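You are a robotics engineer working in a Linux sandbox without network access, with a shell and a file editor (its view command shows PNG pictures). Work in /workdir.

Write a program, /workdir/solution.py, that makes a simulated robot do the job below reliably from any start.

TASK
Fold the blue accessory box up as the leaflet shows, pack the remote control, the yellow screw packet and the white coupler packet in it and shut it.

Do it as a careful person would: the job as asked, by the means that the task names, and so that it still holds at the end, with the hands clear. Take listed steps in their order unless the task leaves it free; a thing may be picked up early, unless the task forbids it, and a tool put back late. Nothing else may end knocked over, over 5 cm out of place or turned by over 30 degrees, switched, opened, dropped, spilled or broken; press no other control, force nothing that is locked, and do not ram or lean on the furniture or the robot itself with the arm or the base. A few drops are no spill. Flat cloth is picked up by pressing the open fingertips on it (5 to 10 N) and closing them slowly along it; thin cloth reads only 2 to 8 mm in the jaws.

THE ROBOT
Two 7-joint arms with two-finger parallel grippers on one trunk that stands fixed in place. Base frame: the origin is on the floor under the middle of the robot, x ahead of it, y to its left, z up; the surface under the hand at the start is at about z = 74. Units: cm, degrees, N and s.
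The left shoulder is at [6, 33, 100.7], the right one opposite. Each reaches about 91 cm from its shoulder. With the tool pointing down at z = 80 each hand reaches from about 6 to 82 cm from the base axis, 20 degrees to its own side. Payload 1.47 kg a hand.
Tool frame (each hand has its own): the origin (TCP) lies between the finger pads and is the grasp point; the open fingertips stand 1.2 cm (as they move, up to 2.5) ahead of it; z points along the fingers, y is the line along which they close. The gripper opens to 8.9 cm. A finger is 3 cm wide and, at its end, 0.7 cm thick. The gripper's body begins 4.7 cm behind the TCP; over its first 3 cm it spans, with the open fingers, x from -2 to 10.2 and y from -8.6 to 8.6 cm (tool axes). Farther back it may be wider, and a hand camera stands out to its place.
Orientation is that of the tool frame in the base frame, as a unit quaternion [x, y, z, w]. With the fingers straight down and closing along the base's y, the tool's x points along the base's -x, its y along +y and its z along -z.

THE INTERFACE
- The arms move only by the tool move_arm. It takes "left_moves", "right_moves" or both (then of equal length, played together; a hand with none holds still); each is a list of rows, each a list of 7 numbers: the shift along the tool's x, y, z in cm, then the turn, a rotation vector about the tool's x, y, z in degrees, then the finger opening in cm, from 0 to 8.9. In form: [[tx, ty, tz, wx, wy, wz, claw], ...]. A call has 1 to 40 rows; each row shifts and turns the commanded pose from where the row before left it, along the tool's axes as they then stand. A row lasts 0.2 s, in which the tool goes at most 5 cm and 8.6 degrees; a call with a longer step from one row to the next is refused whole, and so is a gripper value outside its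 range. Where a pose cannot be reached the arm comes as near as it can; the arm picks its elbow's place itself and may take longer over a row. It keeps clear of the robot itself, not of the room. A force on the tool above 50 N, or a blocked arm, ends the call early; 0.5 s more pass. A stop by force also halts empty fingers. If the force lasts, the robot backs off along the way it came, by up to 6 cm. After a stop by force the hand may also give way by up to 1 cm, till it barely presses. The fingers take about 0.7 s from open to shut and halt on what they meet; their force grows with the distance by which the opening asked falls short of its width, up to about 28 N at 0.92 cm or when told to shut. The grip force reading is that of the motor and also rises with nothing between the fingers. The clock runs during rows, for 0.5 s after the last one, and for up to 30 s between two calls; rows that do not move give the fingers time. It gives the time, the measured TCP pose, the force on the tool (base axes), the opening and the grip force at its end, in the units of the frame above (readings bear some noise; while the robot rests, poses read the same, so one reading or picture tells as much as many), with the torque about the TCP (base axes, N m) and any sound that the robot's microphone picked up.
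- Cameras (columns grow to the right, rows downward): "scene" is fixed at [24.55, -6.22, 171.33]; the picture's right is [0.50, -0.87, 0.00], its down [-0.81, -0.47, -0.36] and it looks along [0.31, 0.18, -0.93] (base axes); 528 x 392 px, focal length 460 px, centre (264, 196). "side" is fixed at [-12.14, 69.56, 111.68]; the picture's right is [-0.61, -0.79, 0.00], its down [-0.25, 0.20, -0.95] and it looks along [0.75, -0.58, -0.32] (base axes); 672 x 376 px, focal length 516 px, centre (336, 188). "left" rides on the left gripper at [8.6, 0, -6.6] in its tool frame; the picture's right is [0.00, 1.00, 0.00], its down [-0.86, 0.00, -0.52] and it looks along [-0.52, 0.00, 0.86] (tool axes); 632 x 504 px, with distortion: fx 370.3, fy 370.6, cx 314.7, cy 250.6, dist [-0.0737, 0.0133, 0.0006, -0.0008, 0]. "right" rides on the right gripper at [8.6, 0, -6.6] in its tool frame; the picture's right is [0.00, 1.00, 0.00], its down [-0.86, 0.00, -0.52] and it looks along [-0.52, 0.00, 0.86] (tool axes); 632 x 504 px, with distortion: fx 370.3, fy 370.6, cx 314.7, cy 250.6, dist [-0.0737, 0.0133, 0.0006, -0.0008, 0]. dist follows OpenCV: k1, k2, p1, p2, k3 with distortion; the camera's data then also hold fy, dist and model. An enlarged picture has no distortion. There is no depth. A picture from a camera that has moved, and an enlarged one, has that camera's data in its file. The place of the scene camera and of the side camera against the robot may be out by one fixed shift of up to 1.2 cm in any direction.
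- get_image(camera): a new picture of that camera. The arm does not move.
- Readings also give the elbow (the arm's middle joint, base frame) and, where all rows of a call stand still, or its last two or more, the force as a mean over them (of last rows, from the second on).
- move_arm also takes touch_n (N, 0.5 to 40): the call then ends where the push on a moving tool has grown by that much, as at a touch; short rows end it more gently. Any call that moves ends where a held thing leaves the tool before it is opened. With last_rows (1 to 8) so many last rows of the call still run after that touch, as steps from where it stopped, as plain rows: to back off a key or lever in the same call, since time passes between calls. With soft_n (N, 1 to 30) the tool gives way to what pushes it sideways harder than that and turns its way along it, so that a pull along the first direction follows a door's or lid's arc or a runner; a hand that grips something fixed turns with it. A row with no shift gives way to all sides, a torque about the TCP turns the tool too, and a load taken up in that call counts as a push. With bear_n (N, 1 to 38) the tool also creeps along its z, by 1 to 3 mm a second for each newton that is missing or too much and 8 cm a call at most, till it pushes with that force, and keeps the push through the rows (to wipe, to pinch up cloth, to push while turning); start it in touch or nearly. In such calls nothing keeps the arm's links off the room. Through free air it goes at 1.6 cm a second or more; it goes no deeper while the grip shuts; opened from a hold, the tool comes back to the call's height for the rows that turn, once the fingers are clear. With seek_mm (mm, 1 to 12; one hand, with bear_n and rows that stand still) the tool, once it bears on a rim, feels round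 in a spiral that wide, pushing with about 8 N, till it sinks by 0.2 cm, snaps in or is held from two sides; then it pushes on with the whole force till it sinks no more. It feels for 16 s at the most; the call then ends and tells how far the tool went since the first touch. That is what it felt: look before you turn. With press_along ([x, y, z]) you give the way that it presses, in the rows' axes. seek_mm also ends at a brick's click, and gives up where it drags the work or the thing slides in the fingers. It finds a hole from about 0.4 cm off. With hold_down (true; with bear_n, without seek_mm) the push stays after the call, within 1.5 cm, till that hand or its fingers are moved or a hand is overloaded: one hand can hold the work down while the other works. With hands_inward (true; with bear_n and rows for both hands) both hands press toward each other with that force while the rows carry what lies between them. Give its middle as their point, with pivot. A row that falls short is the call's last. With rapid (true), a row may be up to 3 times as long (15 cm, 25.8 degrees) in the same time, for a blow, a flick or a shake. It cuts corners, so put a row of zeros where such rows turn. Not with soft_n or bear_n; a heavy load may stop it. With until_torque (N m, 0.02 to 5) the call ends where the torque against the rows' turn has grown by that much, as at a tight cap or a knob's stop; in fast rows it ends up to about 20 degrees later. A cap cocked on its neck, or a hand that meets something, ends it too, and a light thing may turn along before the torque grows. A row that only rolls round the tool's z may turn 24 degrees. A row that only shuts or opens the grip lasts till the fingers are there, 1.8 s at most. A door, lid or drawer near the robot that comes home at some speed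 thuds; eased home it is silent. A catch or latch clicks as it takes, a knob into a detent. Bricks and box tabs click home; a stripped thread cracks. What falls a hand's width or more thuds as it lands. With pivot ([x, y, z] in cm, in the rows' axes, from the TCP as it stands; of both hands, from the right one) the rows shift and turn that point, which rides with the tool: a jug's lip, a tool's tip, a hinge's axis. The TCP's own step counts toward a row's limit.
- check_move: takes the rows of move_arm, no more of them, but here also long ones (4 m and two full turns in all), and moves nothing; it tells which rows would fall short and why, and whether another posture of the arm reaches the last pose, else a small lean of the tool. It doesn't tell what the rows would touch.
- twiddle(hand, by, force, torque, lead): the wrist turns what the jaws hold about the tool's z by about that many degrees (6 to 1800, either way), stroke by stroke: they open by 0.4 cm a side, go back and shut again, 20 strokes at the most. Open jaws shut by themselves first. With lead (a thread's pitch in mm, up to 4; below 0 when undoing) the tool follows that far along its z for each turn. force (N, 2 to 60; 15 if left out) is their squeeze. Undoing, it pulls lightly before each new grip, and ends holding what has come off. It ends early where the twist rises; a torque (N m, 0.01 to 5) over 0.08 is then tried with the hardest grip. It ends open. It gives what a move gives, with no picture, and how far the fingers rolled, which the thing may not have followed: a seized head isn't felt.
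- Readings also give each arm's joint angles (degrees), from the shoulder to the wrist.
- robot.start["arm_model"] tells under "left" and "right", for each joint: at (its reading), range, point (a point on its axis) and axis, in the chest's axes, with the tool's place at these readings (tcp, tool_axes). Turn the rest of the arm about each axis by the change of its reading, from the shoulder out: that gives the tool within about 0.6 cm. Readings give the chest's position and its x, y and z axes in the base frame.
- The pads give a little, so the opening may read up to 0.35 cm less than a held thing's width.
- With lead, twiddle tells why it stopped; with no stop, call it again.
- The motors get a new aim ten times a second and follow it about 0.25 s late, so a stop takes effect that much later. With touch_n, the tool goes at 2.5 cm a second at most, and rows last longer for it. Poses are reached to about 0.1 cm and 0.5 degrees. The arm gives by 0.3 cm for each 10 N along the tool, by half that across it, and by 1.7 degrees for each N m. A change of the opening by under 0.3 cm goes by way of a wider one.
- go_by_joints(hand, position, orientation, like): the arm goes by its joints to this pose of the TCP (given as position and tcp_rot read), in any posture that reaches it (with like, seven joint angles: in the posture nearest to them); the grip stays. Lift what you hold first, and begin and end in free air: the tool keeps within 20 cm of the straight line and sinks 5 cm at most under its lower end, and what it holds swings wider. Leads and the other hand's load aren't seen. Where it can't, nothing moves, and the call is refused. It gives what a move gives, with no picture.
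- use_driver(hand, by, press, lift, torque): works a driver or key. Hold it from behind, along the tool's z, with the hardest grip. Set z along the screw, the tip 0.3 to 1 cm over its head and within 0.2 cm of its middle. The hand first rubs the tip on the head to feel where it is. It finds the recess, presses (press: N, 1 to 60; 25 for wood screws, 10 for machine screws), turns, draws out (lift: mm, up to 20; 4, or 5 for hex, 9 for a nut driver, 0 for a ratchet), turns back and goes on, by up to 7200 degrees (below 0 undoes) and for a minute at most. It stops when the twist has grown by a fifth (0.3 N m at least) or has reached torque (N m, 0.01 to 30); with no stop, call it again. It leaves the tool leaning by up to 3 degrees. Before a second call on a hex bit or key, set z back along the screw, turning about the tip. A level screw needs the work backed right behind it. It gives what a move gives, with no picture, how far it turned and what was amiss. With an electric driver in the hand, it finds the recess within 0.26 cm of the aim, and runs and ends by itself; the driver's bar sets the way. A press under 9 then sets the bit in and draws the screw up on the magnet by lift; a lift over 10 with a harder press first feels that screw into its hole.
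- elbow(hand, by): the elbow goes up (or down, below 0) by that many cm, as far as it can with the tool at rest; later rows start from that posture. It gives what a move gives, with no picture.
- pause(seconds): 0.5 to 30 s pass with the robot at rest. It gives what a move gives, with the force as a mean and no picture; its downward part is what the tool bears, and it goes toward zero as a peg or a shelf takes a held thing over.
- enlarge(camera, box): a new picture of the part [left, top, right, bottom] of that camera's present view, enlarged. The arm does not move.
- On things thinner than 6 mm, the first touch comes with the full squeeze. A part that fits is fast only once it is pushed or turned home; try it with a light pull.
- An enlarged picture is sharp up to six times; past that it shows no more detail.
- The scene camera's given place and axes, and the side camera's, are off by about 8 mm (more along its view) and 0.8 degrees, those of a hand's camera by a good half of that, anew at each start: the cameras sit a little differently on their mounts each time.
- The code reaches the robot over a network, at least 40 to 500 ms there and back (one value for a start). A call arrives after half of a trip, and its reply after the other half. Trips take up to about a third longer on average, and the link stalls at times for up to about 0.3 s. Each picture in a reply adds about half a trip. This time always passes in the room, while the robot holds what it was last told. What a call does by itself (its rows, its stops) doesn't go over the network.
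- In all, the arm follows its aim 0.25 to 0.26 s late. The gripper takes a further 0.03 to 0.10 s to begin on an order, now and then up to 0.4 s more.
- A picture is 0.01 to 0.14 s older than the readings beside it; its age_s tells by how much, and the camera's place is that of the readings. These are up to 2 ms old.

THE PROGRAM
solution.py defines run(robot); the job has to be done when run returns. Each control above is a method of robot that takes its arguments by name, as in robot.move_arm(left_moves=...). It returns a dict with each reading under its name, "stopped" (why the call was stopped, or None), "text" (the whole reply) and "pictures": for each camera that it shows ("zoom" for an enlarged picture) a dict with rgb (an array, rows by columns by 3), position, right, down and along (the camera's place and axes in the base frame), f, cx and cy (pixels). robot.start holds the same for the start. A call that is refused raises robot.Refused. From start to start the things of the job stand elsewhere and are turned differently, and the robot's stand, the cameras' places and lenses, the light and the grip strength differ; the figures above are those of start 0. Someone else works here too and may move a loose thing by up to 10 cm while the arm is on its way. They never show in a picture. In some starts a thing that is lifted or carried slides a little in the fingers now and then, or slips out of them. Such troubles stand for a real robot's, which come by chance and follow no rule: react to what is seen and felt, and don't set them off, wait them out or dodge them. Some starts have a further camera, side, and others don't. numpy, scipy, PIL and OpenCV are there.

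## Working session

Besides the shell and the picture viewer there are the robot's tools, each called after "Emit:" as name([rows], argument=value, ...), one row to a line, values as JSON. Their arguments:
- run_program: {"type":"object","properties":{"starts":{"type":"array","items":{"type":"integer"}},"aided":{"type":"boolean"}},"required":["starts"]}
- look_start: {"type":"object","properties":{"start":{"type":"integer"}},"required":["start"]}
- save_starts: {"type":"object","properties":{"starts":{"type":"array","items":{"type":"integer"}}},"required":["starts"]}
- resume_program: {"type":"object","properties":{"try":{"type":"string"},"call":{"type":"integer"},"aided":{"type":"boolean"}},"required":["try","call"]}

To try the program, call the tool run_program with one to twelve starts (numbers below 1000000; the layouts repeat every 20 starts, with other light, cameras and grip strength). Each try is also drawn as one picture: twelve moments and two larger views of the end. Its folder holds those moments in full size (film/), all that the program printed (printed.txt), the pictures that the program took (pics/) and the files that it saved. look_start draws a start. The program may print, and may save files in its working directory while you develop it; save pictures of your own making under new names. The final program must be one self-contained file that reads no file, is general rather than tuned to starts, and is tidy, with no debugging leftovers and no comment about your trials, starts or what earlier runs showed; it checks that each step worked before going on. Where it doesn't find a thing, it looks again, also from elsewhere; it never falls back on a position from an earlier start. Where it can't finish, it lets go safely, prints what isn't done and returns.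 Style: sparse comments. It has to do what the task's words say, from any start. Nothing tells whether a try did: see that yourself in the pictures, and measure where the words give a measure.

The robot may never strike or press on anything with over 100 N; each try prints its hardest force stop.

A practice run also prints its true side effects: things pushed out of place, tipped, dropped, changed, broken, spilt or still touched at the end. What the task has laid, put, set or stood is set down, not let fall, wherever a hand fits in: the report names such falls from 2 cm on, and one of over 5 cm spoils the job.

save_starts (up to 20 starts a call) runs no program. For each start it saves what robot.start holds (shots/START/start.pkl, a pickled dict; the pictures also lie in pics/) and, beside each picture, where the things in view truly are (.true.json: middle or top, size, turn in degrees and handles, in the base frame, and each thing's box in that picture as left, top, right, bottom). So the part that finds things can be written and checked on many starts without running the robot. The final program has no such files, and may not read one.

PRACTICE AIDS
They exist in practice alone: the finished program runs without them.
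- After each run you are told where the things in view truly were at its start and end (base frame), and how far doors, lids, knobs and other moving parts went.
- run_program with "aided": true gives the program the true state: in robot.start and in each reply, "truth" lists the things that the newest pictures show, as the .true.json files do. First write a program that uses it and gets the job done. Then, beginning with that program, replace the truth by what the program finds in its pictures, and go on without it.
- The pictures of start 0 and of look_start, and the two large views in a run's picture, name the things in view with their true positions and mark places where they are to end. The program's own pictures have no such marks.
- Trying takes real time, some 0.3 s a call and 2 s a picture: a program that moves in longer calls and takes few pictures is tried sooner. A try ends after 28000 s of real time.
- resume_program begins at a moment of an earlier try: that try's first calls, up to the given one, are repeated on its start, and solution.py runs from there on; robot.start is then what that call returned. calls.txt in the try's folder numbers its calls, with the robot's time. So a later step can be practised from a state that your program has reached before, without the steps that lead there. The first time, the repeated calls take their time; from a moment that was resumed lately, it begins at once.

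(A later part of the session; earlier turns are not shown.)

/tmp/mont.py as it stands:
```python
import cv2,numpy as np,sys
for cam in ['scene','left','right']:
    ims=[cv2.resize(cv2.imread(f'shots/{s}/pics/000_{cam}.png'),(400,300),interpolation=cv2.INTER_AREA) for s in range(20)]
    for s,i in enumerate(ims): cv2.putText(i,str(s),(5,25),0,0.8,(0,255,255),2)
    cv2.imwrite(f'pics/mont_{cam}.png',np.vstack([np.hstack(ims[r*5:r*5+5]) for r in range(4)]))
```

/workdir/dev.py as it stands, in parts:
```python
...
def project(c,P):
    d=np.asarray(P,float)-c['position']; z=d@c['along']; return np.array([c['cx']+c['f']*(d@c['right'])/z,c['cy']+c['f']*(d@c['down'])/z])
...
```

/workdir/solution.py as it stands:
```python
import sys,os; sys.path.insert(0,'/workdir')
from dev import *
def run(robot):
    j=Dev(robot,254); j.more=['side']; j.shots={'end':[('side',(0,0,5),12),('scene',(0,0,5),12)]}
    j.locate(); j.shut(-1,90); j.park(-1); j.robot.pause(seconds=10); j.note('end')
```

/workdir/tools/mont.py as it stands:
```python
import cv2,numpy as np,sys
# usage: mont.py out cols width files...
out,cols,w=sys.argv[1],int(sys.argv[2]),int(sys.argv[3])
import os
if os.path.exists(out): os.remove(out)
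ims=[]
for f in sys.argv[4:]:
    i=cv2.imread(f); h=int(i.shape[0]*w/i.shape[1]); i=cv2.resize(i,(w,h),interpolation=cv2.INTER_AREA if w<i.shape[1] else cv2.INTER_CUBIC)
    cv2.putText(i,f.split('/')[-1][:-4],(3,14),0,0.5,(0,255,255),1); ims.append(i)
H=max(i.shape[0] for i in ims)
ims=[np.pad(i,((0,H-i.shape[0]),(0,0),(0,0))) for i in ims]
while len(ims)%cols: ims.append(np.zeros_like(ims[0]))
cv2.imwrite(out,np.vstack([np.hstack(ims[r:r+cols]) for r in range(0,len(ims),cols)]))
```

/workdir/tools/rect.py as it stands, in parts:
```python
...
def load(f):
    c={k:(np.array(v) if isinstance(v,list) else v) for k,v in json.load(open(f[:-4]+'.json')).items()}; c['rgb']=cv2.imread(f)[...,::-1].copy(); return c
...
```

```bash
cd /workdir; cat tools/fake.py; cat tools/arm.py; cat tools/log.py; ls runs | tail -8; ls runs/042_start0; ls shots/0 shots/0/pics
```

```text
# dry run of solution.py on a kinematic robot: crashes, long rows, reach and arm-arm clearance.  usage: fake.py [layouts|all] 
import sys,pickle,runpy,json,os,io,contextlib,numpy as np
sys.path.insert(0,'/workdir/tools')
from arm import *
class Refused(Exception): pass
class Fake:
    Refused=Refused
    def __init__(s,n):
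        s.start=pickle.load(open(f'/workdir/shots/{n}/start.pkl','rb')); s.s=dict(s.start); s.s['text']=''; s.s['stopped']=None
        t=json.load(open(f'/workdir/shots/{n}/pics/000_scene.true.json')); s.s['truth']=t if isinstance(t,list) else t['things']; s.t=0
        s.q={h:np.radians(s.s[h+'_joint angles']) for h in M}; s.off=np.array(s.s['chest position'])-CH; s.bad={}; s.n=0
        s.sp={h:spheres(h,s.q[h],8) for h in M}
    def where(s):
        f=sys._getframe(); o=''
        while f:
            if f.f_code.co_filename.endswith(('main.py','solution.py')) and f.f_code.co_name not in('go','free','bear','run','hold_down','lift_off','fly'): o=o or f'{f.f_code.co_name}:{f.f_lineno}'
            f=f.f_back
        return o
    def flag(s,kind,val,txt):
        k=(s.where(),kind)
        if k not in s.bad or val<s.bad[k][0]: s.bad[k]=(val,txt)
    def move_arm(s,left_moves=None,right_moves=None,**k):
        s.s=dict(s.s); s.n+=1; R={h:r for h,r in(('left',left_moves),('right',right_moves)) if r}; n=len(left_moves or right_moves); assert n<=40
        for i in range(n):
            for h,rows in R.items():
                r=rows[i]; p=np.array(s.s[h+'_position'],float); Q=Rot.from_quat(s.s[h+'_tcp_rot'])
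                assert np.linalg.norm(r[:3])<=5 and np.linalg.norm(r[3:6])<=8.6 and 0<=r[6]<=8.9,(h,r)
                p=p+Q.apply(r[:3]); Q=Q*Rot.from_rotvec(r[3:6],degrees=True)
                s.s[h+'_position']=p; s.s[h+'_tcp_rot']=Q.as_quat(); s.s[h+'_finger_gap']=r[6]
                if np.abs(r[:6]).max()<1e-3: continue
                qo=s.q[h]; s.q[h]=q=ik(h,s.q[h],p-s.off,Q.as_matrix(),2); s.sp[h]=sp=spheres(h,q,r[6]); s.s[h+'_joint angles']=np.degrees(q)
                m=np.degrees(np.minimum(q-M[h]['rng'][:,0],M[h]['rng'][:,1]-q)); m[3]=min(np.degrees(q[3])-25,m[3])
                if m.min()<4: s.flag('J'+h[0],m.min(),f'{h[0]}J{m.argmin()+1}={np.degrees(q[m.argmin()]):.0f}')
                if np.degrees(q[5])<int(os.environ.get('J6',12)): s.flag('J6'+h[0],q[5],f'{h[0]}J6={np.degrees(q[5]):.0f}')
                if i and np.degrees(abs(q-qo).max())>25: s.flag('jump'+h[0],-abs(q-qo).max(),f'{h[0]}jump{np.degrees(abs(q-qo).max()):.0f}')
                if abs(swivel(h,q))>70: s.flag('sw'+h[0],-abs(swivel(h,q)),f'{h[0]}sw{swivel(h,q):.0f}')
                z=[(c[2]-r_-74,nm) for c,r_,nm in zip(*sp) if nm not in('base','finger')]
                if min(z)[0]<0.8: s.flag('z'+h[0],min(z)[0],f'{h[0]}{min(z)[1]} low {min(z)[0]:.1f}')
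                own=[j for j,nm in enumerate(sp[2]) if nm in('base',)],[j for j,nm in enumerate(sp[2]) if nm in('wrist','body','cam','knuckle','finger')]
                c=clear(*[(sp[0][j],sp[1][j],[sp[2][x] for x in j]) for j in own])
                if c[0]<2: s.flag('self'+h[0],c[0],f'{h[0]}self {c[0]:.1f}')
            c=clear(s.sp['left'],s.sp['right'])
            if c[0]<float(os.environ.get('C',1.2)): s.flag('c',c[0],'%.1f %s/%s'%c)
        s.t+=0.5+0.2*n
        if os.environ.get('V'): print(s.where(),*[h[0]+str(np.degrees(s.q[h]).round().astype(int)) for h in R],file=sys.stderr)
        return s.s
    def go_by_joints(s,hand,position,orientation,like=None):
        s.s=dict(s.s); q=np.radians(like) if like is not None else s.q[hand]
        s.q[hand]=q=ik(hand,q,np.array(position)-s.off,Rot.from_quat(orientation).as_matrix(),30); s.sp[hand]=spheres(hand,q,8)
        s.s[hand+'_position']=np.array(position,float); s.s[hand+'_tcp_rot']=orientation; s.s[hand+'_joint angles']=np.degrees(q); s.t+=4
        return s.s
    def get_image(s,camera): return s.s
    def pause(s,seconds): return s.s
    def enlarge(s,camera,box): return dict(pictures=dict(zoom=dict(rgb=np.zeros((4,4,3),np.uint8))))
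def one(n):
    f=Fake(n)
    with contextlib.redirect_stdout(io.StringIO()): runpy.run_path('/workdir/solution.py')['run'](f)
    return f'{n} t{f.t:.0f} '+'; '.join(f'{k[0]} {v[1]}' for k,v in f.bad.items())
if __name__=='__main__':
    os.chdir('/tmp'); os.environ['FAKE']='1'; a=sys.argv[1:] or ['0']
    import multiprocessing as mp
    for o in mp.Pool(2).imap(one,range(20) if a==['all'] else map(int,a)): print(o)
import sys,pickle,numpy as np
from scipy.spatial.transform import Rotation as Rot
AM=pickle.load(open('/workdir/shots/0/start.pkl','rb'))['arm_model']
CH=np.array([0,0,100.7])
def rodr(a,t):
    K=np.array([[0,-a[2],a[1]],[a[2],0,-a[0]],[-a[1],a[0],0]]); return np.eye(3)+np.sin(t)*K+(1-np.cos(t))*K@K
M={h:dict(at=np.radians(m['at']),P=np.array(m['point']),A=np.array(m['axis'])/np.linalg.norm(m['axis'],axis=1)[:,None],tcp=np.array(m['tcp']),R=np.array(m['tool_axes']).T,rng=np.radians(m['range'])) for h,m in AM.items()}
def fk(h,q):
    m=M[h]; R=np.eye(3); t=np.zeros(3); P=[];A=[]
    for i in range(7):
        p=R@m['P'][i]+t; a=R@m['A'][i]; P.append(p+CH); A.append(a)
        D=rodr(a,q[i]-m['at'][i]); R=D@R; t=D@(t-p)+p
    return R@m['tcp']+t+CH,R@m['R'],np.array(P),np.array(A)
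def jac(p,P,A): return np.vstack([np.cross(A,p-P).T,30*A.T])
def swivel(h,q):
    p,R,P,A=fk(h,q); S,E,W=P[0],P[3],P[5]; n=(W-S)/np.linalg.norm(W-S); e=E-S-n*(n@(E-S)); up=np.array([0,0,1.])-n*n[2]
    return np.degrees(np.arctan2(np.cross(up,e)@n,up@e))

def ik(h,q,p,R,n=3):
    for _ in range(n):
        p0,R0,P,A=fk(h,q); e=np.r_[p-p0,30*Rot.from_matrix(R@R0.T).as_rotvec()]
        J=jac(p0,P,A); Ji=J.T@np.linalg.inv(J@J.T+0.5*np.eye(6)); q=q+Ji@e+(np.eye(7)-Ji@J)@(M[h]['at']-q)*0.003
        q=np.clip(q,M[h]['rng'][:,0],M[h]['rng'][:,1])
    return q
def seg(a,b,r,n,name): return [(a+(b-a)*t,r,name) for t in np.linspace(0,1,n)]
def spheres(h,q,gap):
    p,R,P,A=fk(h,q); S,E,W=P[0],P[3],P[5]; foot=W+A[4]*((E-W)@A[4]); top=p+R[:,2]*((W-p)@R[:,2]); T=lambda x,y,z:p+R@[x,y,z]
    o=seg(S-[0,0,27],S,6.3,5,'base')+seg(S,P[2],5.2,8,'upper')+seg(E-A[3]*3,E+A[3]*3,5.2,2,'elbow')+seg(E,foot,4.6,2,'elbow')+seg(foot,W,4.4,10,'fore')
    o+=seg(W-A[5]*2,W+A[5]*2,4.6,2,'wrist')+seg(top-R[:,2]*1.5,T(0,0,-15),4.2,4,'wrist')+[(T(8.6,0,-7.8),2.5,'cam'),(T(5,0,-10),2,'cam')]
    t=2.44-1.24*(gap/8.9)**2
    for s in(1,-1):
        o+=[(T(0,s*1.4,-8.6),3.9,'body'),(T(0,s*1.4,-12),3.9,'body'),(T(0,s*(gap/2+.2),t-1.3),1.4,'finger'),(T(0,s*(gap/2+1.4),t-5.5),1.9,'finger'),(T(0,s*(gap*.38+3.3),-7),2,'knuckle')]
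    return np.array([x[0] for x in o]),np.array([x[1] for x in o]),[x[2] for x in o]
def clear(a,b):
    D=np.linalg.norm(a[0][:,None]-b[0][None],axis=2)-a[1][:,None]-b[1][None]; i,j=np.unravel_index(D.argmin(),D.shape); return D[i,j],a[2][i],b[2][j]
if __name__=='__main__':
    L=pickle.load(open(sys.argv[1] if sys.argv[1:] else '/workdir/runs/023_start0/log.pkl','rb'))
    for i,(k,kw,o) in enumerate(L):
        c=clear(*[spheres(h,np.radians(o[h+'_joint angles']),o[h+'_finger_gap']) for h in('left','right')])
        if c[0]<5: print(i,'%.1f L %s R %s'%c,'meet' if 'other arm' in o['text'] else '',np.round(o['left_ft_force']),np.round(o['right_ft_force']))
import pickle,sys,numpy as np
np.set_printoptions(precision=1,suppress=True,linewidth=200)
L=pickle.load(open(f'/workdir/runs/{sys.argv[1]}/log.pkl','rb'))
for i in range(int(sys.argv[2]),min(len(L),int(sys.argv[3]))):
    k,kw,o=L[i]; print(i,'t%.0f'%o['t'],''.join(h[0] for h in('left','right') if h+'_moves' in kw),*[f"{np.array(o[h+'_position'])} F{np.array(o[h+'_ft_force'])} M{np.array(o[h+'_moment'])*100}" for h in('left','right')])
035_start0
036_start0
037_start0
038_start0
039_start0
040_start0
041_start0
042_start0
calls.txt
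film
film.png
log.pkl
pics
printed.txt
solution.py
z285_side.png
z286_scene.png
shots/0:
pics
start.pkl

shots/0/pics:
000_left.json
000_left.png
000_left.true.json
000_right.json
000_right.png
000_right.true.json
000_scene.json
000_scene.png
000_scene.true.json
000_side.json
000_side.png
000_side.true.json
```

View /workdir/start0/pics/000_scene.png

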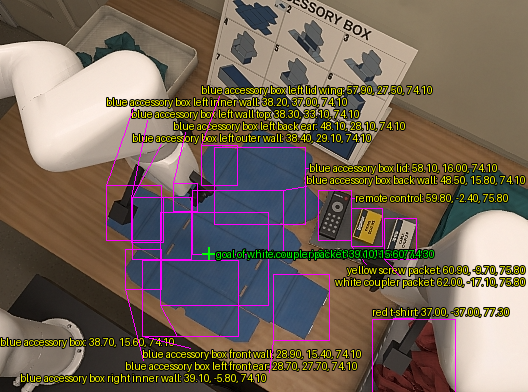

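```bash
cd /workdir; python3 tools/mont.py /tmp/m.png 2 600 runs/042_start0/z285_side.png runs/042_start0/z286_scene.png; cat runs/042_start0/printed.txt; cat runs/041_start0/printed.txt | cut -c1-260; cat runs/041_start0/solution.py; cat runs/039_start0/solution.py; cat runs/037_start0/solution.py;  cat runs/028_start0/solution.py
```

```text
[257] claw: r[ 4.1  -1.98 17.92] F[-0.5 -1.   3.8] g4.4 l=3 llw=88 rlw=86 bw=91 riw=97 row=90 fw=90 tf=112 lwt=82 rwt=83 rbe=90 box[0.  0.  0.1] y0 t0
[260] lid: r[ 0.92 -1.93 16.28] F[-0.4 -0.5  2.7] g4.3 l=17 llw=88 rlw=86 bw=91 riw=97 row=90 fw=90 tf=112 lwt=82 rwt=83 rbe=90 rfe=90 box[0.  0.  0.1] y0 t0
[263] lid: r[-1.46 -1.86 13.11] F[-1.7 -0.2  6. ] g4.2 l=40 llw=88 rlw=88 bw=91 riw=97 row=90 fw=90 tf=118 lwt=82 rwt=83 rbe=90 rfe=90 box[0.  0.  0.1] y0 t0
[266] lid: r[-2.19 -1.81 11.32] F[-0.6  1.1  3.8] g4.5 l=52 llw=88 rlw=88 bw=91 riw=97 row=90 fw=90 tf=117 lwt=82 rwt=83 rbe=90 rfe=90 box[ 0.1 -0.   0.1] y0 t0
[269] lid: r[-2.49 -1.79  9.9 ] F[-2.5  0.3  3.4] g4.7 l=63 llw=89 rlw=89 bw=91 liw=97 riw=97 row=90 fw=90 tf=110 lwt=82 rwt=83 rbe=90 rfe=90 box[ 0.6 -0.   0.1] y0 t0
[272] lid: r[-2.61 -1.96  8.73] F[ 0.4 -0.1  4.3] g5.5 l=70 llw=89 rlw=89 bw=91 liw=97 riw=97 row=90 fw=90 tf=104 lwt=82 rwt=83 rbe=90 rfe=90 box[ 0.9 -0.   0.1] y0 t0
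[275] lid down: r[-5.47 -1.93  5.81] F[-0.2 -0.9  2.5] g7.0 l=91 llw=89 rlw=89 bw=91 liw=97 riw=97 low=90 row=90 fw=89 tf=88 lwt=82 rwt=83 lbe=90 rbe=90 rfe=90 box[-0.  -0.1  0.1] y-1 t0
[278] lid free: r[-6.49 -1.92 19.96] F[ 0.7 -0.7 -0.4] g7.0 l=91 llw=89 rlw=89 bw=91 liw=97 riw=97 low=90 row=90 fw=89 lwt=82 rwt=83 lbe=90 rbe=90 rfe=90 box[-0.  -0.1  0.1] y-1 t0
[283] end: l[-2.22 20.68 26.85] F[-0.2  0.1 -0.3] g5.7 r[ -4.6  -47.25  27.17] F[ 0.   0.  -0.2] g7.0 l=91 llw=89 rlw=89 bw=91 liw=97 riw=97 low=90 fw=89 tf=88 lwt=82 rwt=83 lbe=90 box[-0.  -0.1  0.1] y-1 t0
[122] side 60: l[-0.08  9.61  2.43] F[-1.   1.  -0.6] g0.9 r[ -2.39 -16.66  10.39] F[ 0.2 -0.4 -1.1] g0.0 bw=86 liw=96 riw=6 low=90 row=56 fw=91 lwt=84 rwt=6 lbe=90 rfe=90 box[0.2 0.  0.8] y1 t1
[125] roll 90: r[-2.36 -8.95  7.25] F[-0.7 -1.2  1. ] g7.1 liw=96 riw=12 low=90 row=90 fw=91 lwt=84 rwt=74 lbe=90 rbe=90 rfe=90 box[0.3 0.1 0.5] y1 t1
[128] roll 120: r[-2.32 -7.91  5.62] F[-0.1  0.1  2.7] g4.7 liw=96 riw=19 low=90 row=90 fw=91 lwt=84 rwt=99 lbe=90 rbe=90 rfe=90 box[0.3 0.1 0.3] y1 t1
   >> 131 stopped in row 9 (right hand): the held thing left the tool
   >> 132 stopped in row 1 (right hand): the held thing left the tool
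[132] squeezed: r[-2.32 -8.07  3.97] F[0.8 0.9 2.1] g3.6 bw=86 liw=96 riw=45 low=90 row=90 fw=91 lwt=84 rwt=99 lbe=90 rbe=90 rfe=90 box[0.3 0.2 0.3] y1 t1
[135] squeezed: r[-2.26 -8.13  2.29] F[0.3 0.9 1.3] g3.5 bw=86 liw=96 riw=55 low=90 row=90 fw=91 lwt=84 rwt=99 lbe=90 rbe=90 rfe=90 box[0.4 0.1 0.3] y1 t1
[138] squeezed: r[-2.27 -8.31  1.41] F[-0.4  0.7  0.7] g3.3 bw=86 liw=96 riw=61 low=90 row=90 fw=91 lwt=84 rwt=99 lbe=90 rbe=90 rfe=90 box[0.4 0.2 0.3] y1 t1
[141] squeezed: r[-2.31 -9.41  1.58] F[-0.6  2.1  3.1] g1.1 bw=86 liw=97 riw=109 low=90 row=90 fw=91 lwt=84 rwt=69 lbe=90 rbe=90 rfe=90 box[0.3 0.1 0.3] y1 t1
[144] pressed: r[-2.17 -9.25  1.07] F[-5.3 -5.2 24.6] g1.1 bw=86 liw=97 riw=109 low=90 row=90 fw=91 lwt=84 rwt=70 lbe=90 rbe=90 rfe=90 box[0.4 0.2 0.3] y1 t1
   >> 148 heard: click, click
[154] built: l[-2.2  21.12 26.52] F[-0.2  0.   0.4] g3.0 r[ -3.49 -46.86  26.52] F[ 0.3  0.4 -0.3] g3.0 bw=86 liw=97 low=90 fw=91 lwt=83 lbe=90 box[0.3 0.3 0.1] y1 t0
[160] gripped: r[ 17.17 -26.95   2.36] F[ 0.  -0.2 -0.2] g4.6 riw=98 low=90 row=90 lwt=83 rwt=82 rbe=90 rfe=90 box[0.  0.  0.1] y0 t0
[164] down: r[0.32 2.56 1.83] F[-1.6 -1.4  2.4] g4.6 bw=86 liw=97 riw=98 low=90 row=90 fw=91 lwt=83 rwt=82 lbe=90 rbe=90 rfe=90 box[0.  0.  0.2] y0 t0
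   goods rem[ 16.8 -19.5   1.8] y6 t0 yel[0.3 5.4 1.1] y-3 t0 whi[ 17.9 -34.5   1.8] y6 t0
[175] gripped: r[ 17.99 -34.16   2.27] F[ 0.2 -0.   0.3] g4.2 liw=97 low=90 lwt=83 lbe=90 box[0.  0.2 0.1] y0 t0
[179] down: r[ 0.22 -2.06  1.6 ] F[-0.1  0.3  0.4] g4.2 bw=86 liw=97 riw=98 low=90 row=90 fw=91 lwt=83 rwt=82 lbe=90 rbe=90 box[0.  0.2 0.1] y0 t0
   goods rem[ 16.8 -19.5   1.8] y6 t0 yel[0.2 5.3 1.1] y-3 t0 whi[ 0.1 -5.3  1.1] y0 t0
[190] gripped: r[ 16.7  -19.38   2.54] F[ 0.2 -0.  -0.4] g4.0 bw=86 riw=98 row=90 rwt=82 rbe=90 rfe=90 box[-0.1  0.   0.1] y0 t0
[194] down: r[0.25 0.21 1.74] F[-0.1  0.2 -0.2] g4.0 bw=86 liw=97 riw=98 low=90 row=90 fw=91 lwt=83 rwt=82 lbe=90 rbe=90 rfe=90 box[-0.1  0.   0.1] y0 t0
   goods rem[0.3 0.2 1.1] y-1 t0 yel[0.2 5.6 1.1] y-3 t0 whi[ 0.1 -5.3  1.1] y0 t0
[204] packed: l[-2.19 20.87 26.54] F[0.4 0.1 1.1] g3.0 r[ -4.68 -47.07  26.65] F[-0.5  0.4 -0.1] g4.6 bw=86 liw=97 low=90 fw=91 lwt=83 lbe=90 box[-0.1  0.   0.1] y0 t0
[211] flap held: r[ 7.24 -4.35 23.55] F[ 0.1 -0.3  0.1] g0.2 l=2 bw=86 liw=97 riw=98 low=90 fw=90 lwt=83 rwt=82 lbe=90 box[0.  0.1 0.2] y0 t0
[214] flap over: r[ 2.96 -4.46 18.14] F[-0.7  2.2  1. ] g0.2 l=3 bw=86 liw=97 riw=98 low=90 fw=90 tf=109 lwt=83 rwt=82 lbe=90 box[0.  0.  0.1] y0 t0
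[218] flap done: r[ -2.09 -16.9   25.03] F[ 0.3 -0.  -0.4] g3.0 bw=86 liw=97 riw=98 low=90 row=90 fw=90 lwt=83 rwt=82 lbe=90 box[0.  0.1 0.2] y0 t0
[222] wing 90: r[ 2.57 -9.78 14.32] F[ 0.5 -3.8 -1.2] g0.0 l=6 rlw=80 liw=97 riw=98 low=90 row=90 fw=90 lwt=82 rwt=82 lbe=90 rbe=90 box[0.1 0.1 0.2] y0 t0
[225] wing over: r[ 6.2  -5.33 14.47] F[-1.1 -1.  -0.8] g1.7 l=-5 rlw=160 liw=97 riw=98 low=90 fw=90 tf=57 lwt=82 rwt=82 lbe=90 rbe=90 box[0.1 0.2 0.2] y1 t0
[228] wing done: r[  5.27 -18.66  18.83] F[-0.1 -0.8 -0.4] g5.7 rlw=87 bw=91 liw=97 riw=98 low=90 fw=90 lwt=82 rwt=82 lbe=90 box[0.  0.  0.2] y0 t0
[240] wing 90: l[ 2.5   9.57 14.45] F[ 0.8  2.5 -1.1] g0.0 llw=85 rlw=87 liw=97 riw=98 low=90 row=90 fw=90 lwt=82 rwt=82 lbe=90 rbe=90 box[ 0.1 -0.   0.2] y0 t0
[243] wing over: l[ 6.08  5.33 14.57] F[-0.9  1.3  0.1] g1.6 l=-4 llw=161 liw=97 riw=98 row=90 fw=90 tf=56 lwt=82 rwt=82 lbe=90 rbe=90 box[ 0.1 -0.   0.2] y0 t0
[246] wing done: l[ 5.15 18.59 18.63] F[ 0.1 -0.2  0.1] g5.7 llw=89 rlw=87 bw=91 liw=97 riw=98 row=90 fw=90 lwt=82 rwt=82 rbe=90 box[ 0.1 -0.   0.2] y0 t0
[254] ready: l[-2.13 20.9  26.9 ] F[0.  0.3 0. ] g5.7 r[ -4.54 -47.09  26.74] F[ 0.5 -1.2  0. ] g5.0 llw=89 bw=91 liw=97 low=90 fw=90 tf=56 lwt=82 lbe=90 box[ 0.1 -0.   0.1] y0 t0
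[258] claw: r[ 4.74 -2.   18.25] F[0.1 0.1 3.3] g4.3 l=2 llw=89 rlw=87 bw=91 riw=98 row=90 fw=90 tf=110 lwt=82 rwt=82 rbe=90 box[ 0.1 -0.   0.1] y0 t0
[261] lid: r[ 1.3  -1.98 16.67] F[-0.4  0.1  2.6] g4.1 l=17 llw=89 rlw=87 bw=91 riw=98 row=90 fw=90 tf=112 lwt=82 rwt=82 rbe=90 box[ 0.1 -0.   0.1] y0 t0
[264] lid: r[-1.61 -1.94 13.81] F[-1.3 -0.2  3.9] g4.2 l=39 llw=89 rlw=88 bw=91 riw=98 row=90 fw=90 tf=110 lwt=82 rwt=82 rbe=90 box[ 0.1 -0.   0.1] y0 t0
[267] lid: r[-2.47 -1.87 11.97] F[-2.5  0.9  4.7] g4.4 l=51 llw=89 rlw=88 bw=91 riw=98 row=90 fw=90 tf=107 lwt=82 rwt=82 rbe=90 box[0.3 0.1 0.1] y0 t0
[270] lid: r[-2.46 -1.72 10.83] F[-2.  -3.3 17.8] g5.2 l=58 llw=89 rlw=89 bw=90 riw=98 row=90 fw=90 tf=101 lwt=82 rwt=82 rbe=90 box[0.8 0.2 0.1] y0 t0
[273] lid down: r[-5.23 -1.91  6.6 ] F[-1.2 -1.5  6.6] g7.0 l=86 llw=89 rlw=89 bw=91 riw=97 row=90 fw=90 tf=54 lwt=82 rwt=82 rbe=90 box[0.4 0.1 0.1] y-1 t0
[276] lid free: r[-6.13 -1.98 20.38] F[-0.5  0.5  0.3] g7.0 l=48 llw=89 rlw=88 liw=97 riw=97 row=90 fw=90 tf=59 lwt=82 rwt=82 rbe=90 box[ 0.3 -0.   0.1] y-1 t0
[282] end: l[-2.13 20.87 26.91] F[-0.2 -0.9  0.8] g5.7 r[ -4.59 -47.06  27.1 ] F[-0.4 -0.2  0.4] g7.0 l=48 llw=89 bw=91 liw=97 low=90 fw=90 tf=59 lwt=82 lbe=90 box[ 0.3 -0.   0.1] y-1 t0
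import sys,os; sys.path.insert(0,'/workdir')
from dev import *
def run(robot):
    j=Dev(robot,114); j.more=['side']; j.shots={'wing done':[('scene',(3,0,10),16)],'lid free':[('side',(0,0,5),14),('scene',(0,0,5),14)]}
    if os.environ.get('FAKE'):
        j.home(1); j.home(-1); j.locate(); j.front_wall(); j.back_wall(); j.carry(1,(5,-3),-6); j.home(-1); g=j.pinch_ears(-1); j.home(1); j.side(1,g,17.3); j.locate=lambda:0
    j.locate(); j.gap[-1]=0
    grip=moved(j.at(1),dz=0.6,gap=0); j.free({1:grip}); j.let_go(-1,3); j.park(-1)
    grip=j.side(-1,grip,10); j.let_go(-1,3); j.park(-1); j.carry(1,(-2,4),6); j.let_go(1,3); j.park(1); j.note('built'); j.locate()
    for name,s in(('yellow screw packet',1),('white coupler packet',-1),('remote control',0)):
        c,az,w=j.thing(name); j.stow(c,az,w,2.4*s,0.35 if s else 0.7)
        if s: j.shove(2.4*s,s,w)
        else: j.lift_off(-1,13)
        j.goods()
    j.park(-1); j.note('packed'); j.locate()
    j.pinch_front(1,4,20); j.flap(-1,88); j.wing(-1,88); j.park(-1); j.let_go(1); j.park(1)
    j.pinch_front(-1,-4,-20); j.wing(1,88); j.park(1); j.let_go(-1); j.park(-1); j.note('ready')
    j.shut(-1,88); j.park(-1); j.note('end')
import sys,os; sys.path.insert(0,'/workdir')
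from dev import *
def run(robot):
    j=Dev(robot,66); j.shots={'ears pinched':[('right',(0,-9.5,4),5)],'pressed':[('left',(1,9,4),5)]}
    if os.environ.get('FAKE'): j.home(1); j.home(-1); j.locate(); j.front_wall(); j.back_wall(); j.carry(1,(5,-3),-6); j.home(-1)
    j.locate(); j.gap[1]=0
    j.go({1:turned(j.at(1), np.array([-HALF_U, 0, 0.15]), Y, -15)}); j.more=['side']
    grip=j.pinch_ears(-1); j.home(1)
    j.ear(1,-1,(87,87,87)); j.ear(1,1,(87,90,87)); j.home(1)
    j.side(1,grip,17.3); j.let_go(1,3.5); j.note('end',1); j.snap('l','left')
import sys,os; sys.path.insert(0,'/workdir')
from dev import *
def run(robot):
    j=Dev(robot,49); j.shots={'ears pinched':[('right',(0,-9.5,4),5)]}
    if os.environ.get('FAKE'): j.home(1); j.home(-1); j.locate(); j.front_wall(); j.back_wall()
    j.locate(); j.gap[1]=0; j.carry(1,(5,-3),-6); j.home(-1)
    j.ear(-1,-1,(90,90,90)); j.ear(-1,1,(58,88,65)); j.nudge_back(-1); j.home(-1)
    j.go({1:turned(j.at(1), np.array([-HALF_U, 0, 0.15]), Y, -2.5)}); j.more=['side']
    grip=j.pinch_ears(-1); j.let_go(1); j.note('free',-1); j.home(1)
    j.ear(1,-1,(88,88,88)); j.ear(1,1,(88,92,88)); j.home(1)
    j.side(1,grip,17.3); j.snap('l','left')
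import sys,os; sys.path.insert(0,'/workdir')
from dev import *
def run(robot):
    j=Dev(robot,21); j.shots={t:[('side',(6,0,8),20)] for t in('back 88','back 112','back over','front over')}
    if os.environ.get('FAKE'): j.home(1); j.home(-1); j.locate(); j.front_wall()
    j.locate(); j.back_wall()
```

View /tmp/m.png

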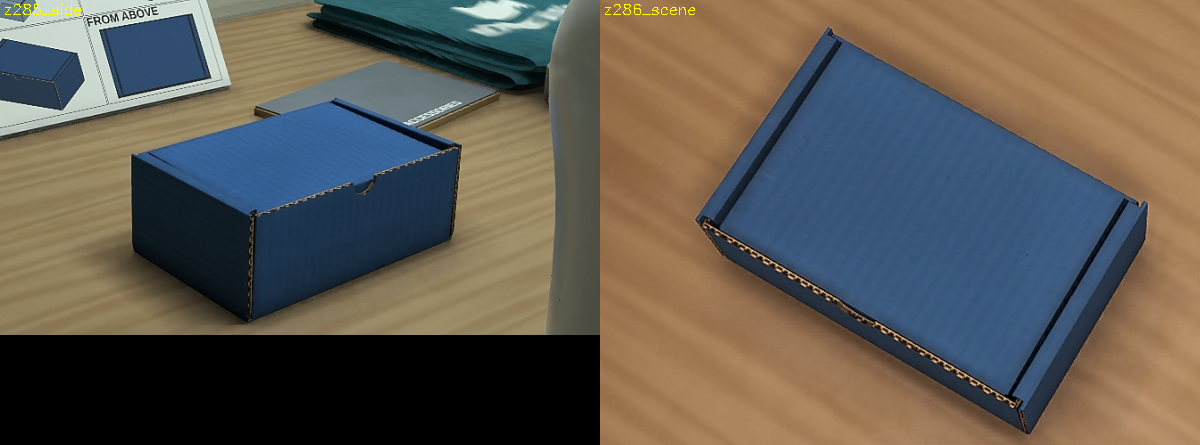

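```bash
cd /workdir; cat tools/rect.py; python3 -c "
import json
t=json.load(open('shots/5/pics/000_scene.true.json'))
t=t if isinstance(t,list) else t['things']
for x in t:
    if not x['name'].startswith('blue accessory box '): print(x)
print(open('shots/5/pics/000_left.json').read())
print(open('shots/5/pics/000_scene.json').read())
"
```

```text
import sys,json; sys.path.insert(0,'/workdir')
from lib import *
def load(f):
    c={k:(np.array(v) if isinstance(v,list) else v) for k,v in json.load(open(f[:-4]+'.json')).items()}; c['rgb']=cv2.imread(f)[...,::-1].copy(); return c
def rect(c,o,yaw,u0,u1,v0,v1,s,z=74.3):
    U,V=np.meshgrid(np.arange(u1,u0,-1/s),np.arange(v1,v0,-1/s),indexing='ij')
    P=np.stack([U,V,0*U],-1)@rot(Z,yaw).T+[o[0],o[1],z]
    m=project(c,P).astype(np.float32)
    im=cv2.remap(c['rgb'][...,::-1],m[...,0],m[...,1],cv2.INTER_CUBIC)
    for u in range(int(np.ceil(u0)),int(u1)+1):
        for v in range(int(np.ceil(v0)),int(v1)+1):
            cv2.circle(im,(int(round((v1-v)*s)),int(round((u1-u)*s))),2 if u%5==0 and v%5==0 else 1,(0,255,255),-1)
            if u%5==0 and v%5==0: cv2.putText(im,f'{u},{v}',(int((v1-v)*s)+3,int((u1-u)*s)-3),0,0.4,(255,255,255))
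    return im
if __name__=='__main__':
    d='runs/003_start4/pics/'
    a=rect(load(d+'009_left.png'),[35.6,15],0,-15,9,-2,27,36)
    b=rect(load(d+'017_left.png'),[35.6,15],0,5,34,-2,17,36)
    a=np.pad(a,((0,b.shape[0]-a.shape[0]),(0,0),(0,0)))
    cv2.imwrite('pics/m.png',np.hstack([a,b]))
{'name': 'blue accessory box', 'centre': [34.3, 21.5, 74.1], 'size': [19.6, 12.3, 0.3], 'yaw': -68.0, 'tilt': 0, 'foot_top_z': [74.0, 74.3], 'box': [192, 231, 283, 290]}
{'name': 'remote control', 'centre': [58.0, 2.5, 75.8], 'size': [4.0, 11.0, 1.6], 'yaw': -85.0, 'tilt': 0, 'foot_top_z': [75.0, 76.6], 'box': [341, 180, 371, 227]}
{'name': 'yellow screw packet', 'centre': [58.7, -4.8, 75.8], 'size': [4.6, 7.0, 1.6], 'yaw': -85.0, 'tilt': 0, 'foot_top_z': [75.0, 76.6], 'box': [373, 215, 392, 231]}
{'name': 'white coupler packet', 'centre': [59.3, -12.3, 75.8], 'size': [4.2, 8.4, 1.7], 'yaw': -85.0, 'tilt': 0, 'foot_top_z': [75.0, 76.7]}
{'name': 'goods board', 'centre': [57.7, -4.9, 74.5], 'size': [21.0, 14.0, 1.0], 'yaw': -85.0, 'tilt': 0, 'foot_top_z': [74.0, 75.0], 'box': [332, 179, 426, 262]}
{"position": [31.19, 23.56, 110.83], "right": [0.0004, 1.0, 0.0012], "down": [0.855, -0.001, 0.5187], "along": [0.5187, 0.0009, -0.855], "f": 370.3, "cx": 314.7, "cy": 250.6, "fy": 370.6, "dist": [-0.0737, 0.0133, 0.0006, -0.0008, 0], "model": "radial", "age_s": 0.034}
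{"position": [14.77, 5.52, 171.18], "right": [0.4297, -0.903, 0.0], "down": [-0.8408, -0.4001, -0.3646], "along": [0.3292, 0.1567, -0.9312], "f": 443.8, "cx": 264.0, "cy": 196.0, "age_s": 0.046}
```

```bash
cd /workdir; cat > tools/over.py <<'E'
import sys,json; sys.path.insert(0,'/workdir'); sys.path.insert(0,'/workdir/tools')
from rect import *
ims=[]
for n in range(20):
    c=load(f'shots/{n}/pics/000_scene.png'); s=3.2
    U,V=np.meshgrid(np.arange(100,10,-1/s),np.arange(65,-50,-1/s),indexing='ij')
    m=project(c,np.stack([U,V,0*U+74],-1)).astype(np.float32)
    im=cv2.remap(c['rgb'][...,::-1],m[...,0],m[...,1],cv2.INTER_LINEAR)
    for x in(20,40,60,80):
        for y in(-40,-20,0,20,40,60): cv2.circle(im,(int((65-y)*s),int((100-x)*s)),2,(0,255,255) if (x,y)!=(40,0) else (0,0,255),-1)
    cv2.putText(im,str(n),(5,20),0,0.7,(0,255,0),2); ims.append(im)
cv2.imwrite('/tmp/m.png',np.vstack([np.hstack(ims[i:i+5]) for i in range(0,20,5)]))
E
python3 tools/over.py
```

```text
(no output)
```

View /tmp/m.png

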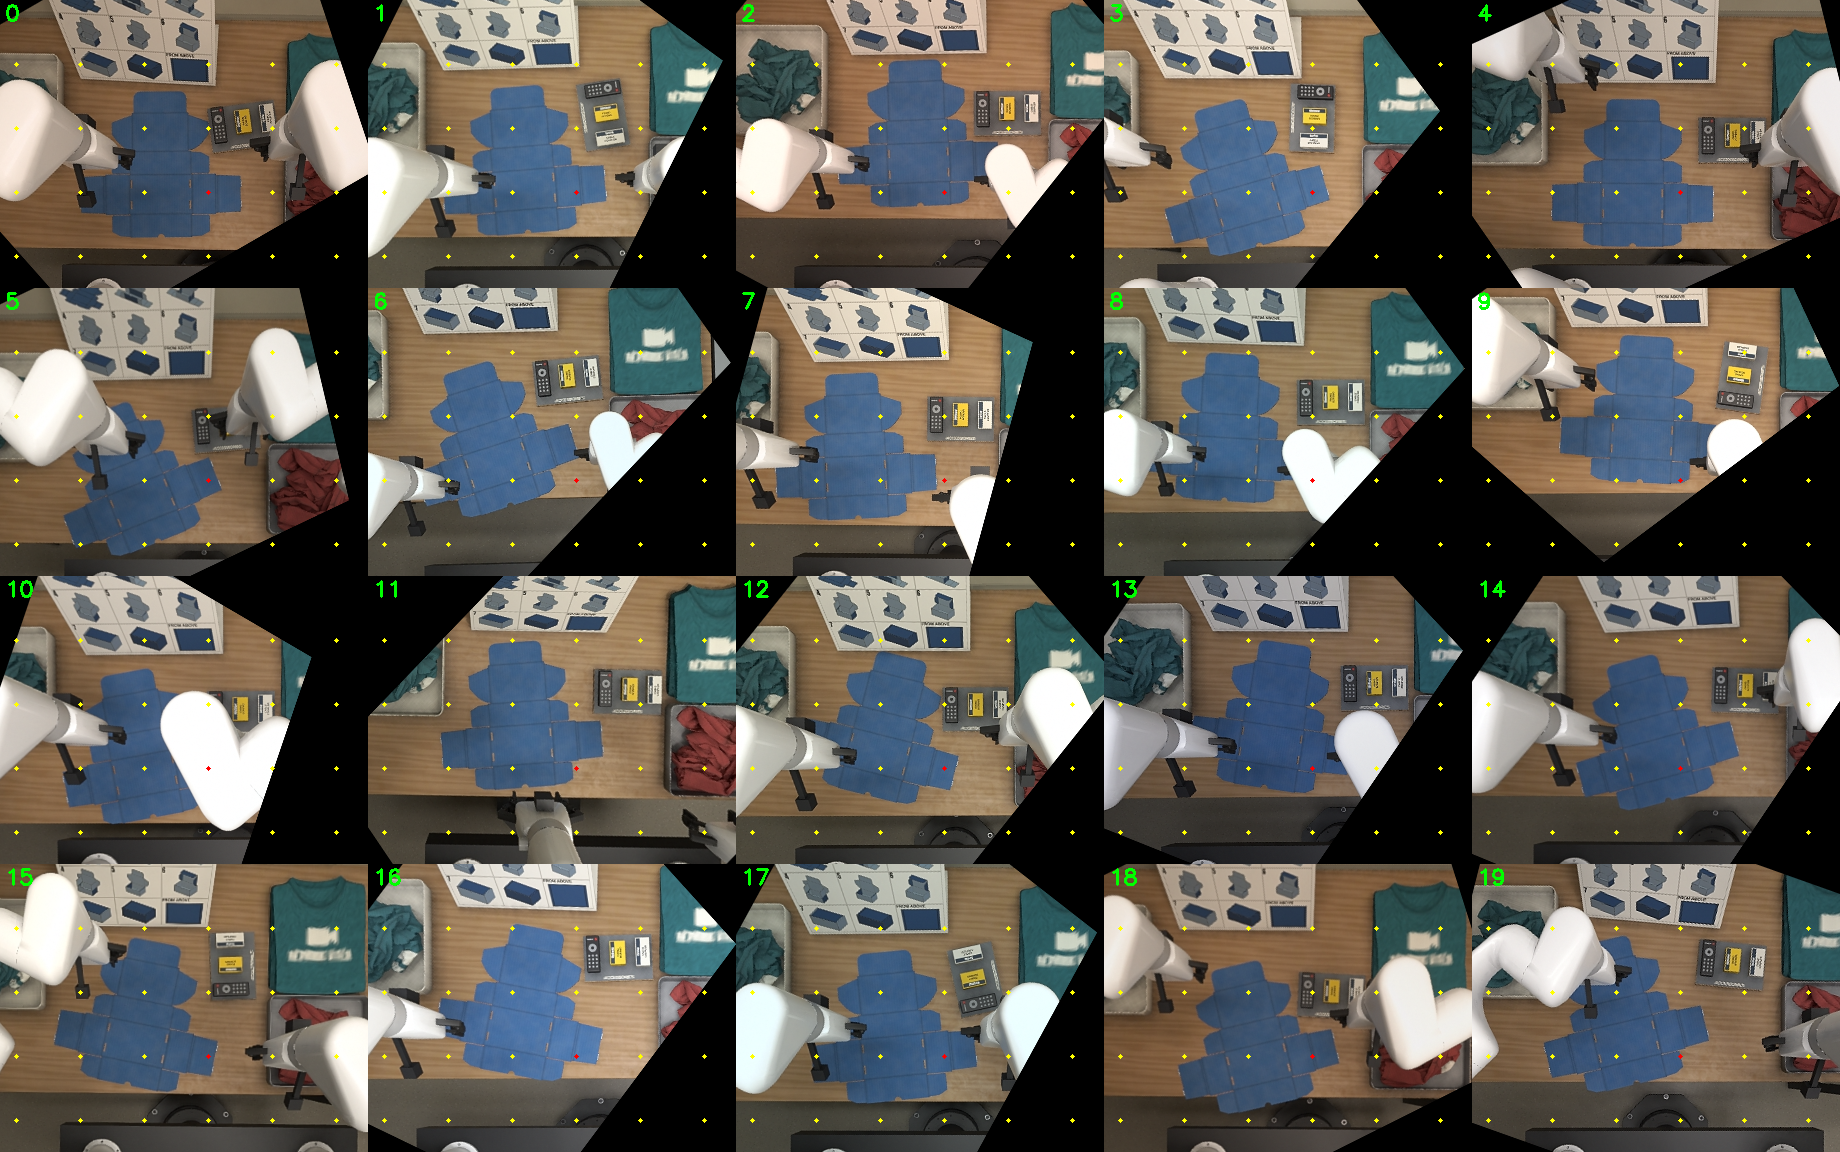

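```bash
cd /workdir; python3 -c "
import json,glob
for n in range(20):
    T={}
    for f in glob.glob(f'shots/{n}/pics/*.true.json'):
        t=json.load(open(f)); t=t if isinstance(t,list) else t['things']
        for x in t: T[x['name']]=x
    if n in(0,11):
        for k,x in T.items():
            if not k.startswith('blue'): print(n,{a:b for a,b in x.items() if a!='box'})
    print(n,[k[:7] for k in T if not k.startswith('blue')])
" | cut -c1-250 | head -50; python3 - <<'E'
import pickle
for n in range(20):
    s=pickle.load(open(f'/workdir/shots/{n}/start.pkl','rb'))
    print(n,s['chest position'],s['pictures']['scene']['position'],round(s['pictures']['scene']['f']),list(s['pictures']),[round(s['pictures'][k]['f']) for k in('left','right')])
E
```

```text
0 {'name': 'remote control', 'centre': [59.8, -2.4, 75.8], 'size': [4.0, 11.0, 1.6], 'yaw': -82.0, 'tilt': 0, 'foot_top_z': [75.0, 76.6]}
0 {'name': 'yellow screw packet', 'centre': [60.9, -9.7, 75.8], 'size': [4.6, 7.0, 1.6], 'yaw': -82.0, 'tilt': 0, 'foot_top_z': [75.0, 76.6]}
0 {'name': 'white coupler packet', 'centre': [62.0, -17.1, 75.8], 'size': [4.2, 8.4, 1.7], 'yaw': -82.0, 'tilt': 0, 'foot_top_z': [75.0, 76.7]}
0 {'name': 'red t-shirt', 'centre': [37.0, -37.0, 77.3], 'corners': [[29.9, -45.4, 76.9], [47.4, -45.8, 77.0], [50.9, -29.6, 75.3], [26.6, -26.0, 76.0]], 'top_z': 83.3}
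0 ['remote ', 'yellow ', 'white c', 'red t-s']
1 ['remote ', 'yellow ', 'white c', 'red t-s', 'grey wa']
2 ['remote ', 'yellow ', 'white c', 'red t-s']
3 ['remote ', 'yellow ', 'white c', 'red t-s', 'grey wa']
4 ['remote ', 'yellow ', 'white c', 'box lea', 'red t-s']
5 ['remote ', 'yellow ', 'white c', 'goods b']
6 ['remote ', 'yellow ', 'white c', 'red t-s', 'grey wa']
7 ['remote ', 'yellow ', 'white c']
8 ['remote ', 'yellow ', 'white c']
9 ['remote ', 'yellow ', 'white c']
10 ['remote ', 'yellow ', 'white c']
11 {'name': 'remote control', 'centre': [66.0, -8.4, 75.8], 'size': [4.0, 11.0, 1.6], 'yaw': -90.0, 'tilt': 0, 'foot_top_z': [75.0, 76.6]}
11 {'name': 'yellow screw packet', 'centre': [66.0, -15.8, 75.8], 'size': [4.6, 7.0, 1.6], 'yaw': -90.0, 'tilt': 0, 'foot_top_z': [75.0, 76.6]}
11 {'name': 'white coupler packet', 'centre': [66.0, -23.3, 75.8], 'size': [4.2, 8.4, 1.7], 'yaw': -90.0, 'tilt': 0, 'foot_top_z': [75.0, 76.7]}
11 ['remote ', 'yellow ', 'white c']
12 ['remote ', 'yellow ', 'white c', 'red t-s', 'goods b', 'grey wa']
13 ['remote ', 'yellow ', 'white c']
14 ['remote ', 'yellow ', 'white c', 'red t-s', 'grey wa', 'goods b']
15 ['remote ', 'yellow ', 'white c', 'box lea']
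16 ['remote ', 'yellow ', 'white c', 'red t-s', 'grey wa']
17 ['remote ', 'yellow ', 'white c']
18 ['remote ', 'yellow ', 'white c', 'goods b']
19 ['remote ', 'yellow ', 'white c']
0 [-0.0, -0.0, 100.7] [ 24.55  -6.22 171.33] 460 ['scene', 'right', 'left', 'side'] [370, 370]
1 [0.0, -0.0, 100.69] [ 38.26  -8.42 172.51] 434 ['scene', 'right', 'left', 'side'] [370, 370]
2 [0.01, -0.02, 100.7] [ 29.97 -28.92 201.32] 538 ['scene', 'right', 'left', 'side'] [370, 370]
3 [-0.0, 0.01, 100.7] [ 12.72 -22.45 184.85] 538 ['scene', 'right', 'left', 'side'] [370, 370]
4 [-0.01, 0.0, 100.7] [ 22.89  -7.31 171.68] 448 ['scene', 'right', 'left', 'side'] [370, 370]
5 [-0.02, -0.0, 100.67] [ 14.77   5.52 171.18] 444 ['scene', 'right', 'left', 'side'] [370, 370]
6 [0.01, -0.01, 100.71] [ 27.61 -13.29 203.51] 538 ['scene', 'right', 'left', 'side'] [370, 370]
7 [-0.01, -0.0, 100.69] [ 39.24 -10.28 169.99] 502 ['scene', 'right', 'left', 'side'] [370, 370]
8 [-0.0, -0.0, 100.72] [ 25.15 -14.87 201.7 ] 538 ['scene', 'right', 'left', 'side'] [370, 370]
9 [-0.01, -0.01, 100.7] [ 36.78 -16.86 170.71] 521 ['scene', 'right', 'left', 'side'] [370, 370]
10 [0.0, -0.03, 100.7] [ 30.45 -19.49 167.55] 498 ['scene', 'right', 'left', 'side'] [370, 370]
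11 [0.0, 0.01, 100.71] [ 74.49  26.28 170.46] 382 ['scene', 'right', 'left', 'side'] [370, 370]
12 [0.01, -0.0, 100.69] [ 33.97  -8.91 169.3 ] 418 ['scene', 'right', 'left', 'side'] [370, 370]
13 [-0.02, 0.0, 100.68] [ 35.2  -23.5  169.09] 488 ['scene', 'right', 'left', 'side'] [370, 370]
14 [0.01, 0.01, 100.7] [ 32.85 -24.66 171.05] 451 ['scene', 'right', 'left', 'side'] [370, 370]
15 [-0.01, -0.0, 100.72] [ 36.81  14.64 176.51] 368 ['scene', 'right', 'left', 'side'] [370, 370]
16 [0.0, -0.0, 100.71] [ 30.19 -24.6  185.01] 538 ['scene', 'right', 'left', 'side'] [370, 370]
17 [0.0, -0.01, 100.7] [ 37.47  -6.77 172.05] 426 ['scene', 'right', 'left', 'side'] [370, 370]
18 [0.0, 0.0, 100.69] [ 31.15   3.47 174.92] 390 ['scene', 'right', 'left', 'side'] [370, 370]
19 [-0.02, 0.01, 100.69] [ 35.53   8.15 176.51] 389 ['scene', 'right', 'left', 'side'] [370, 370]
```

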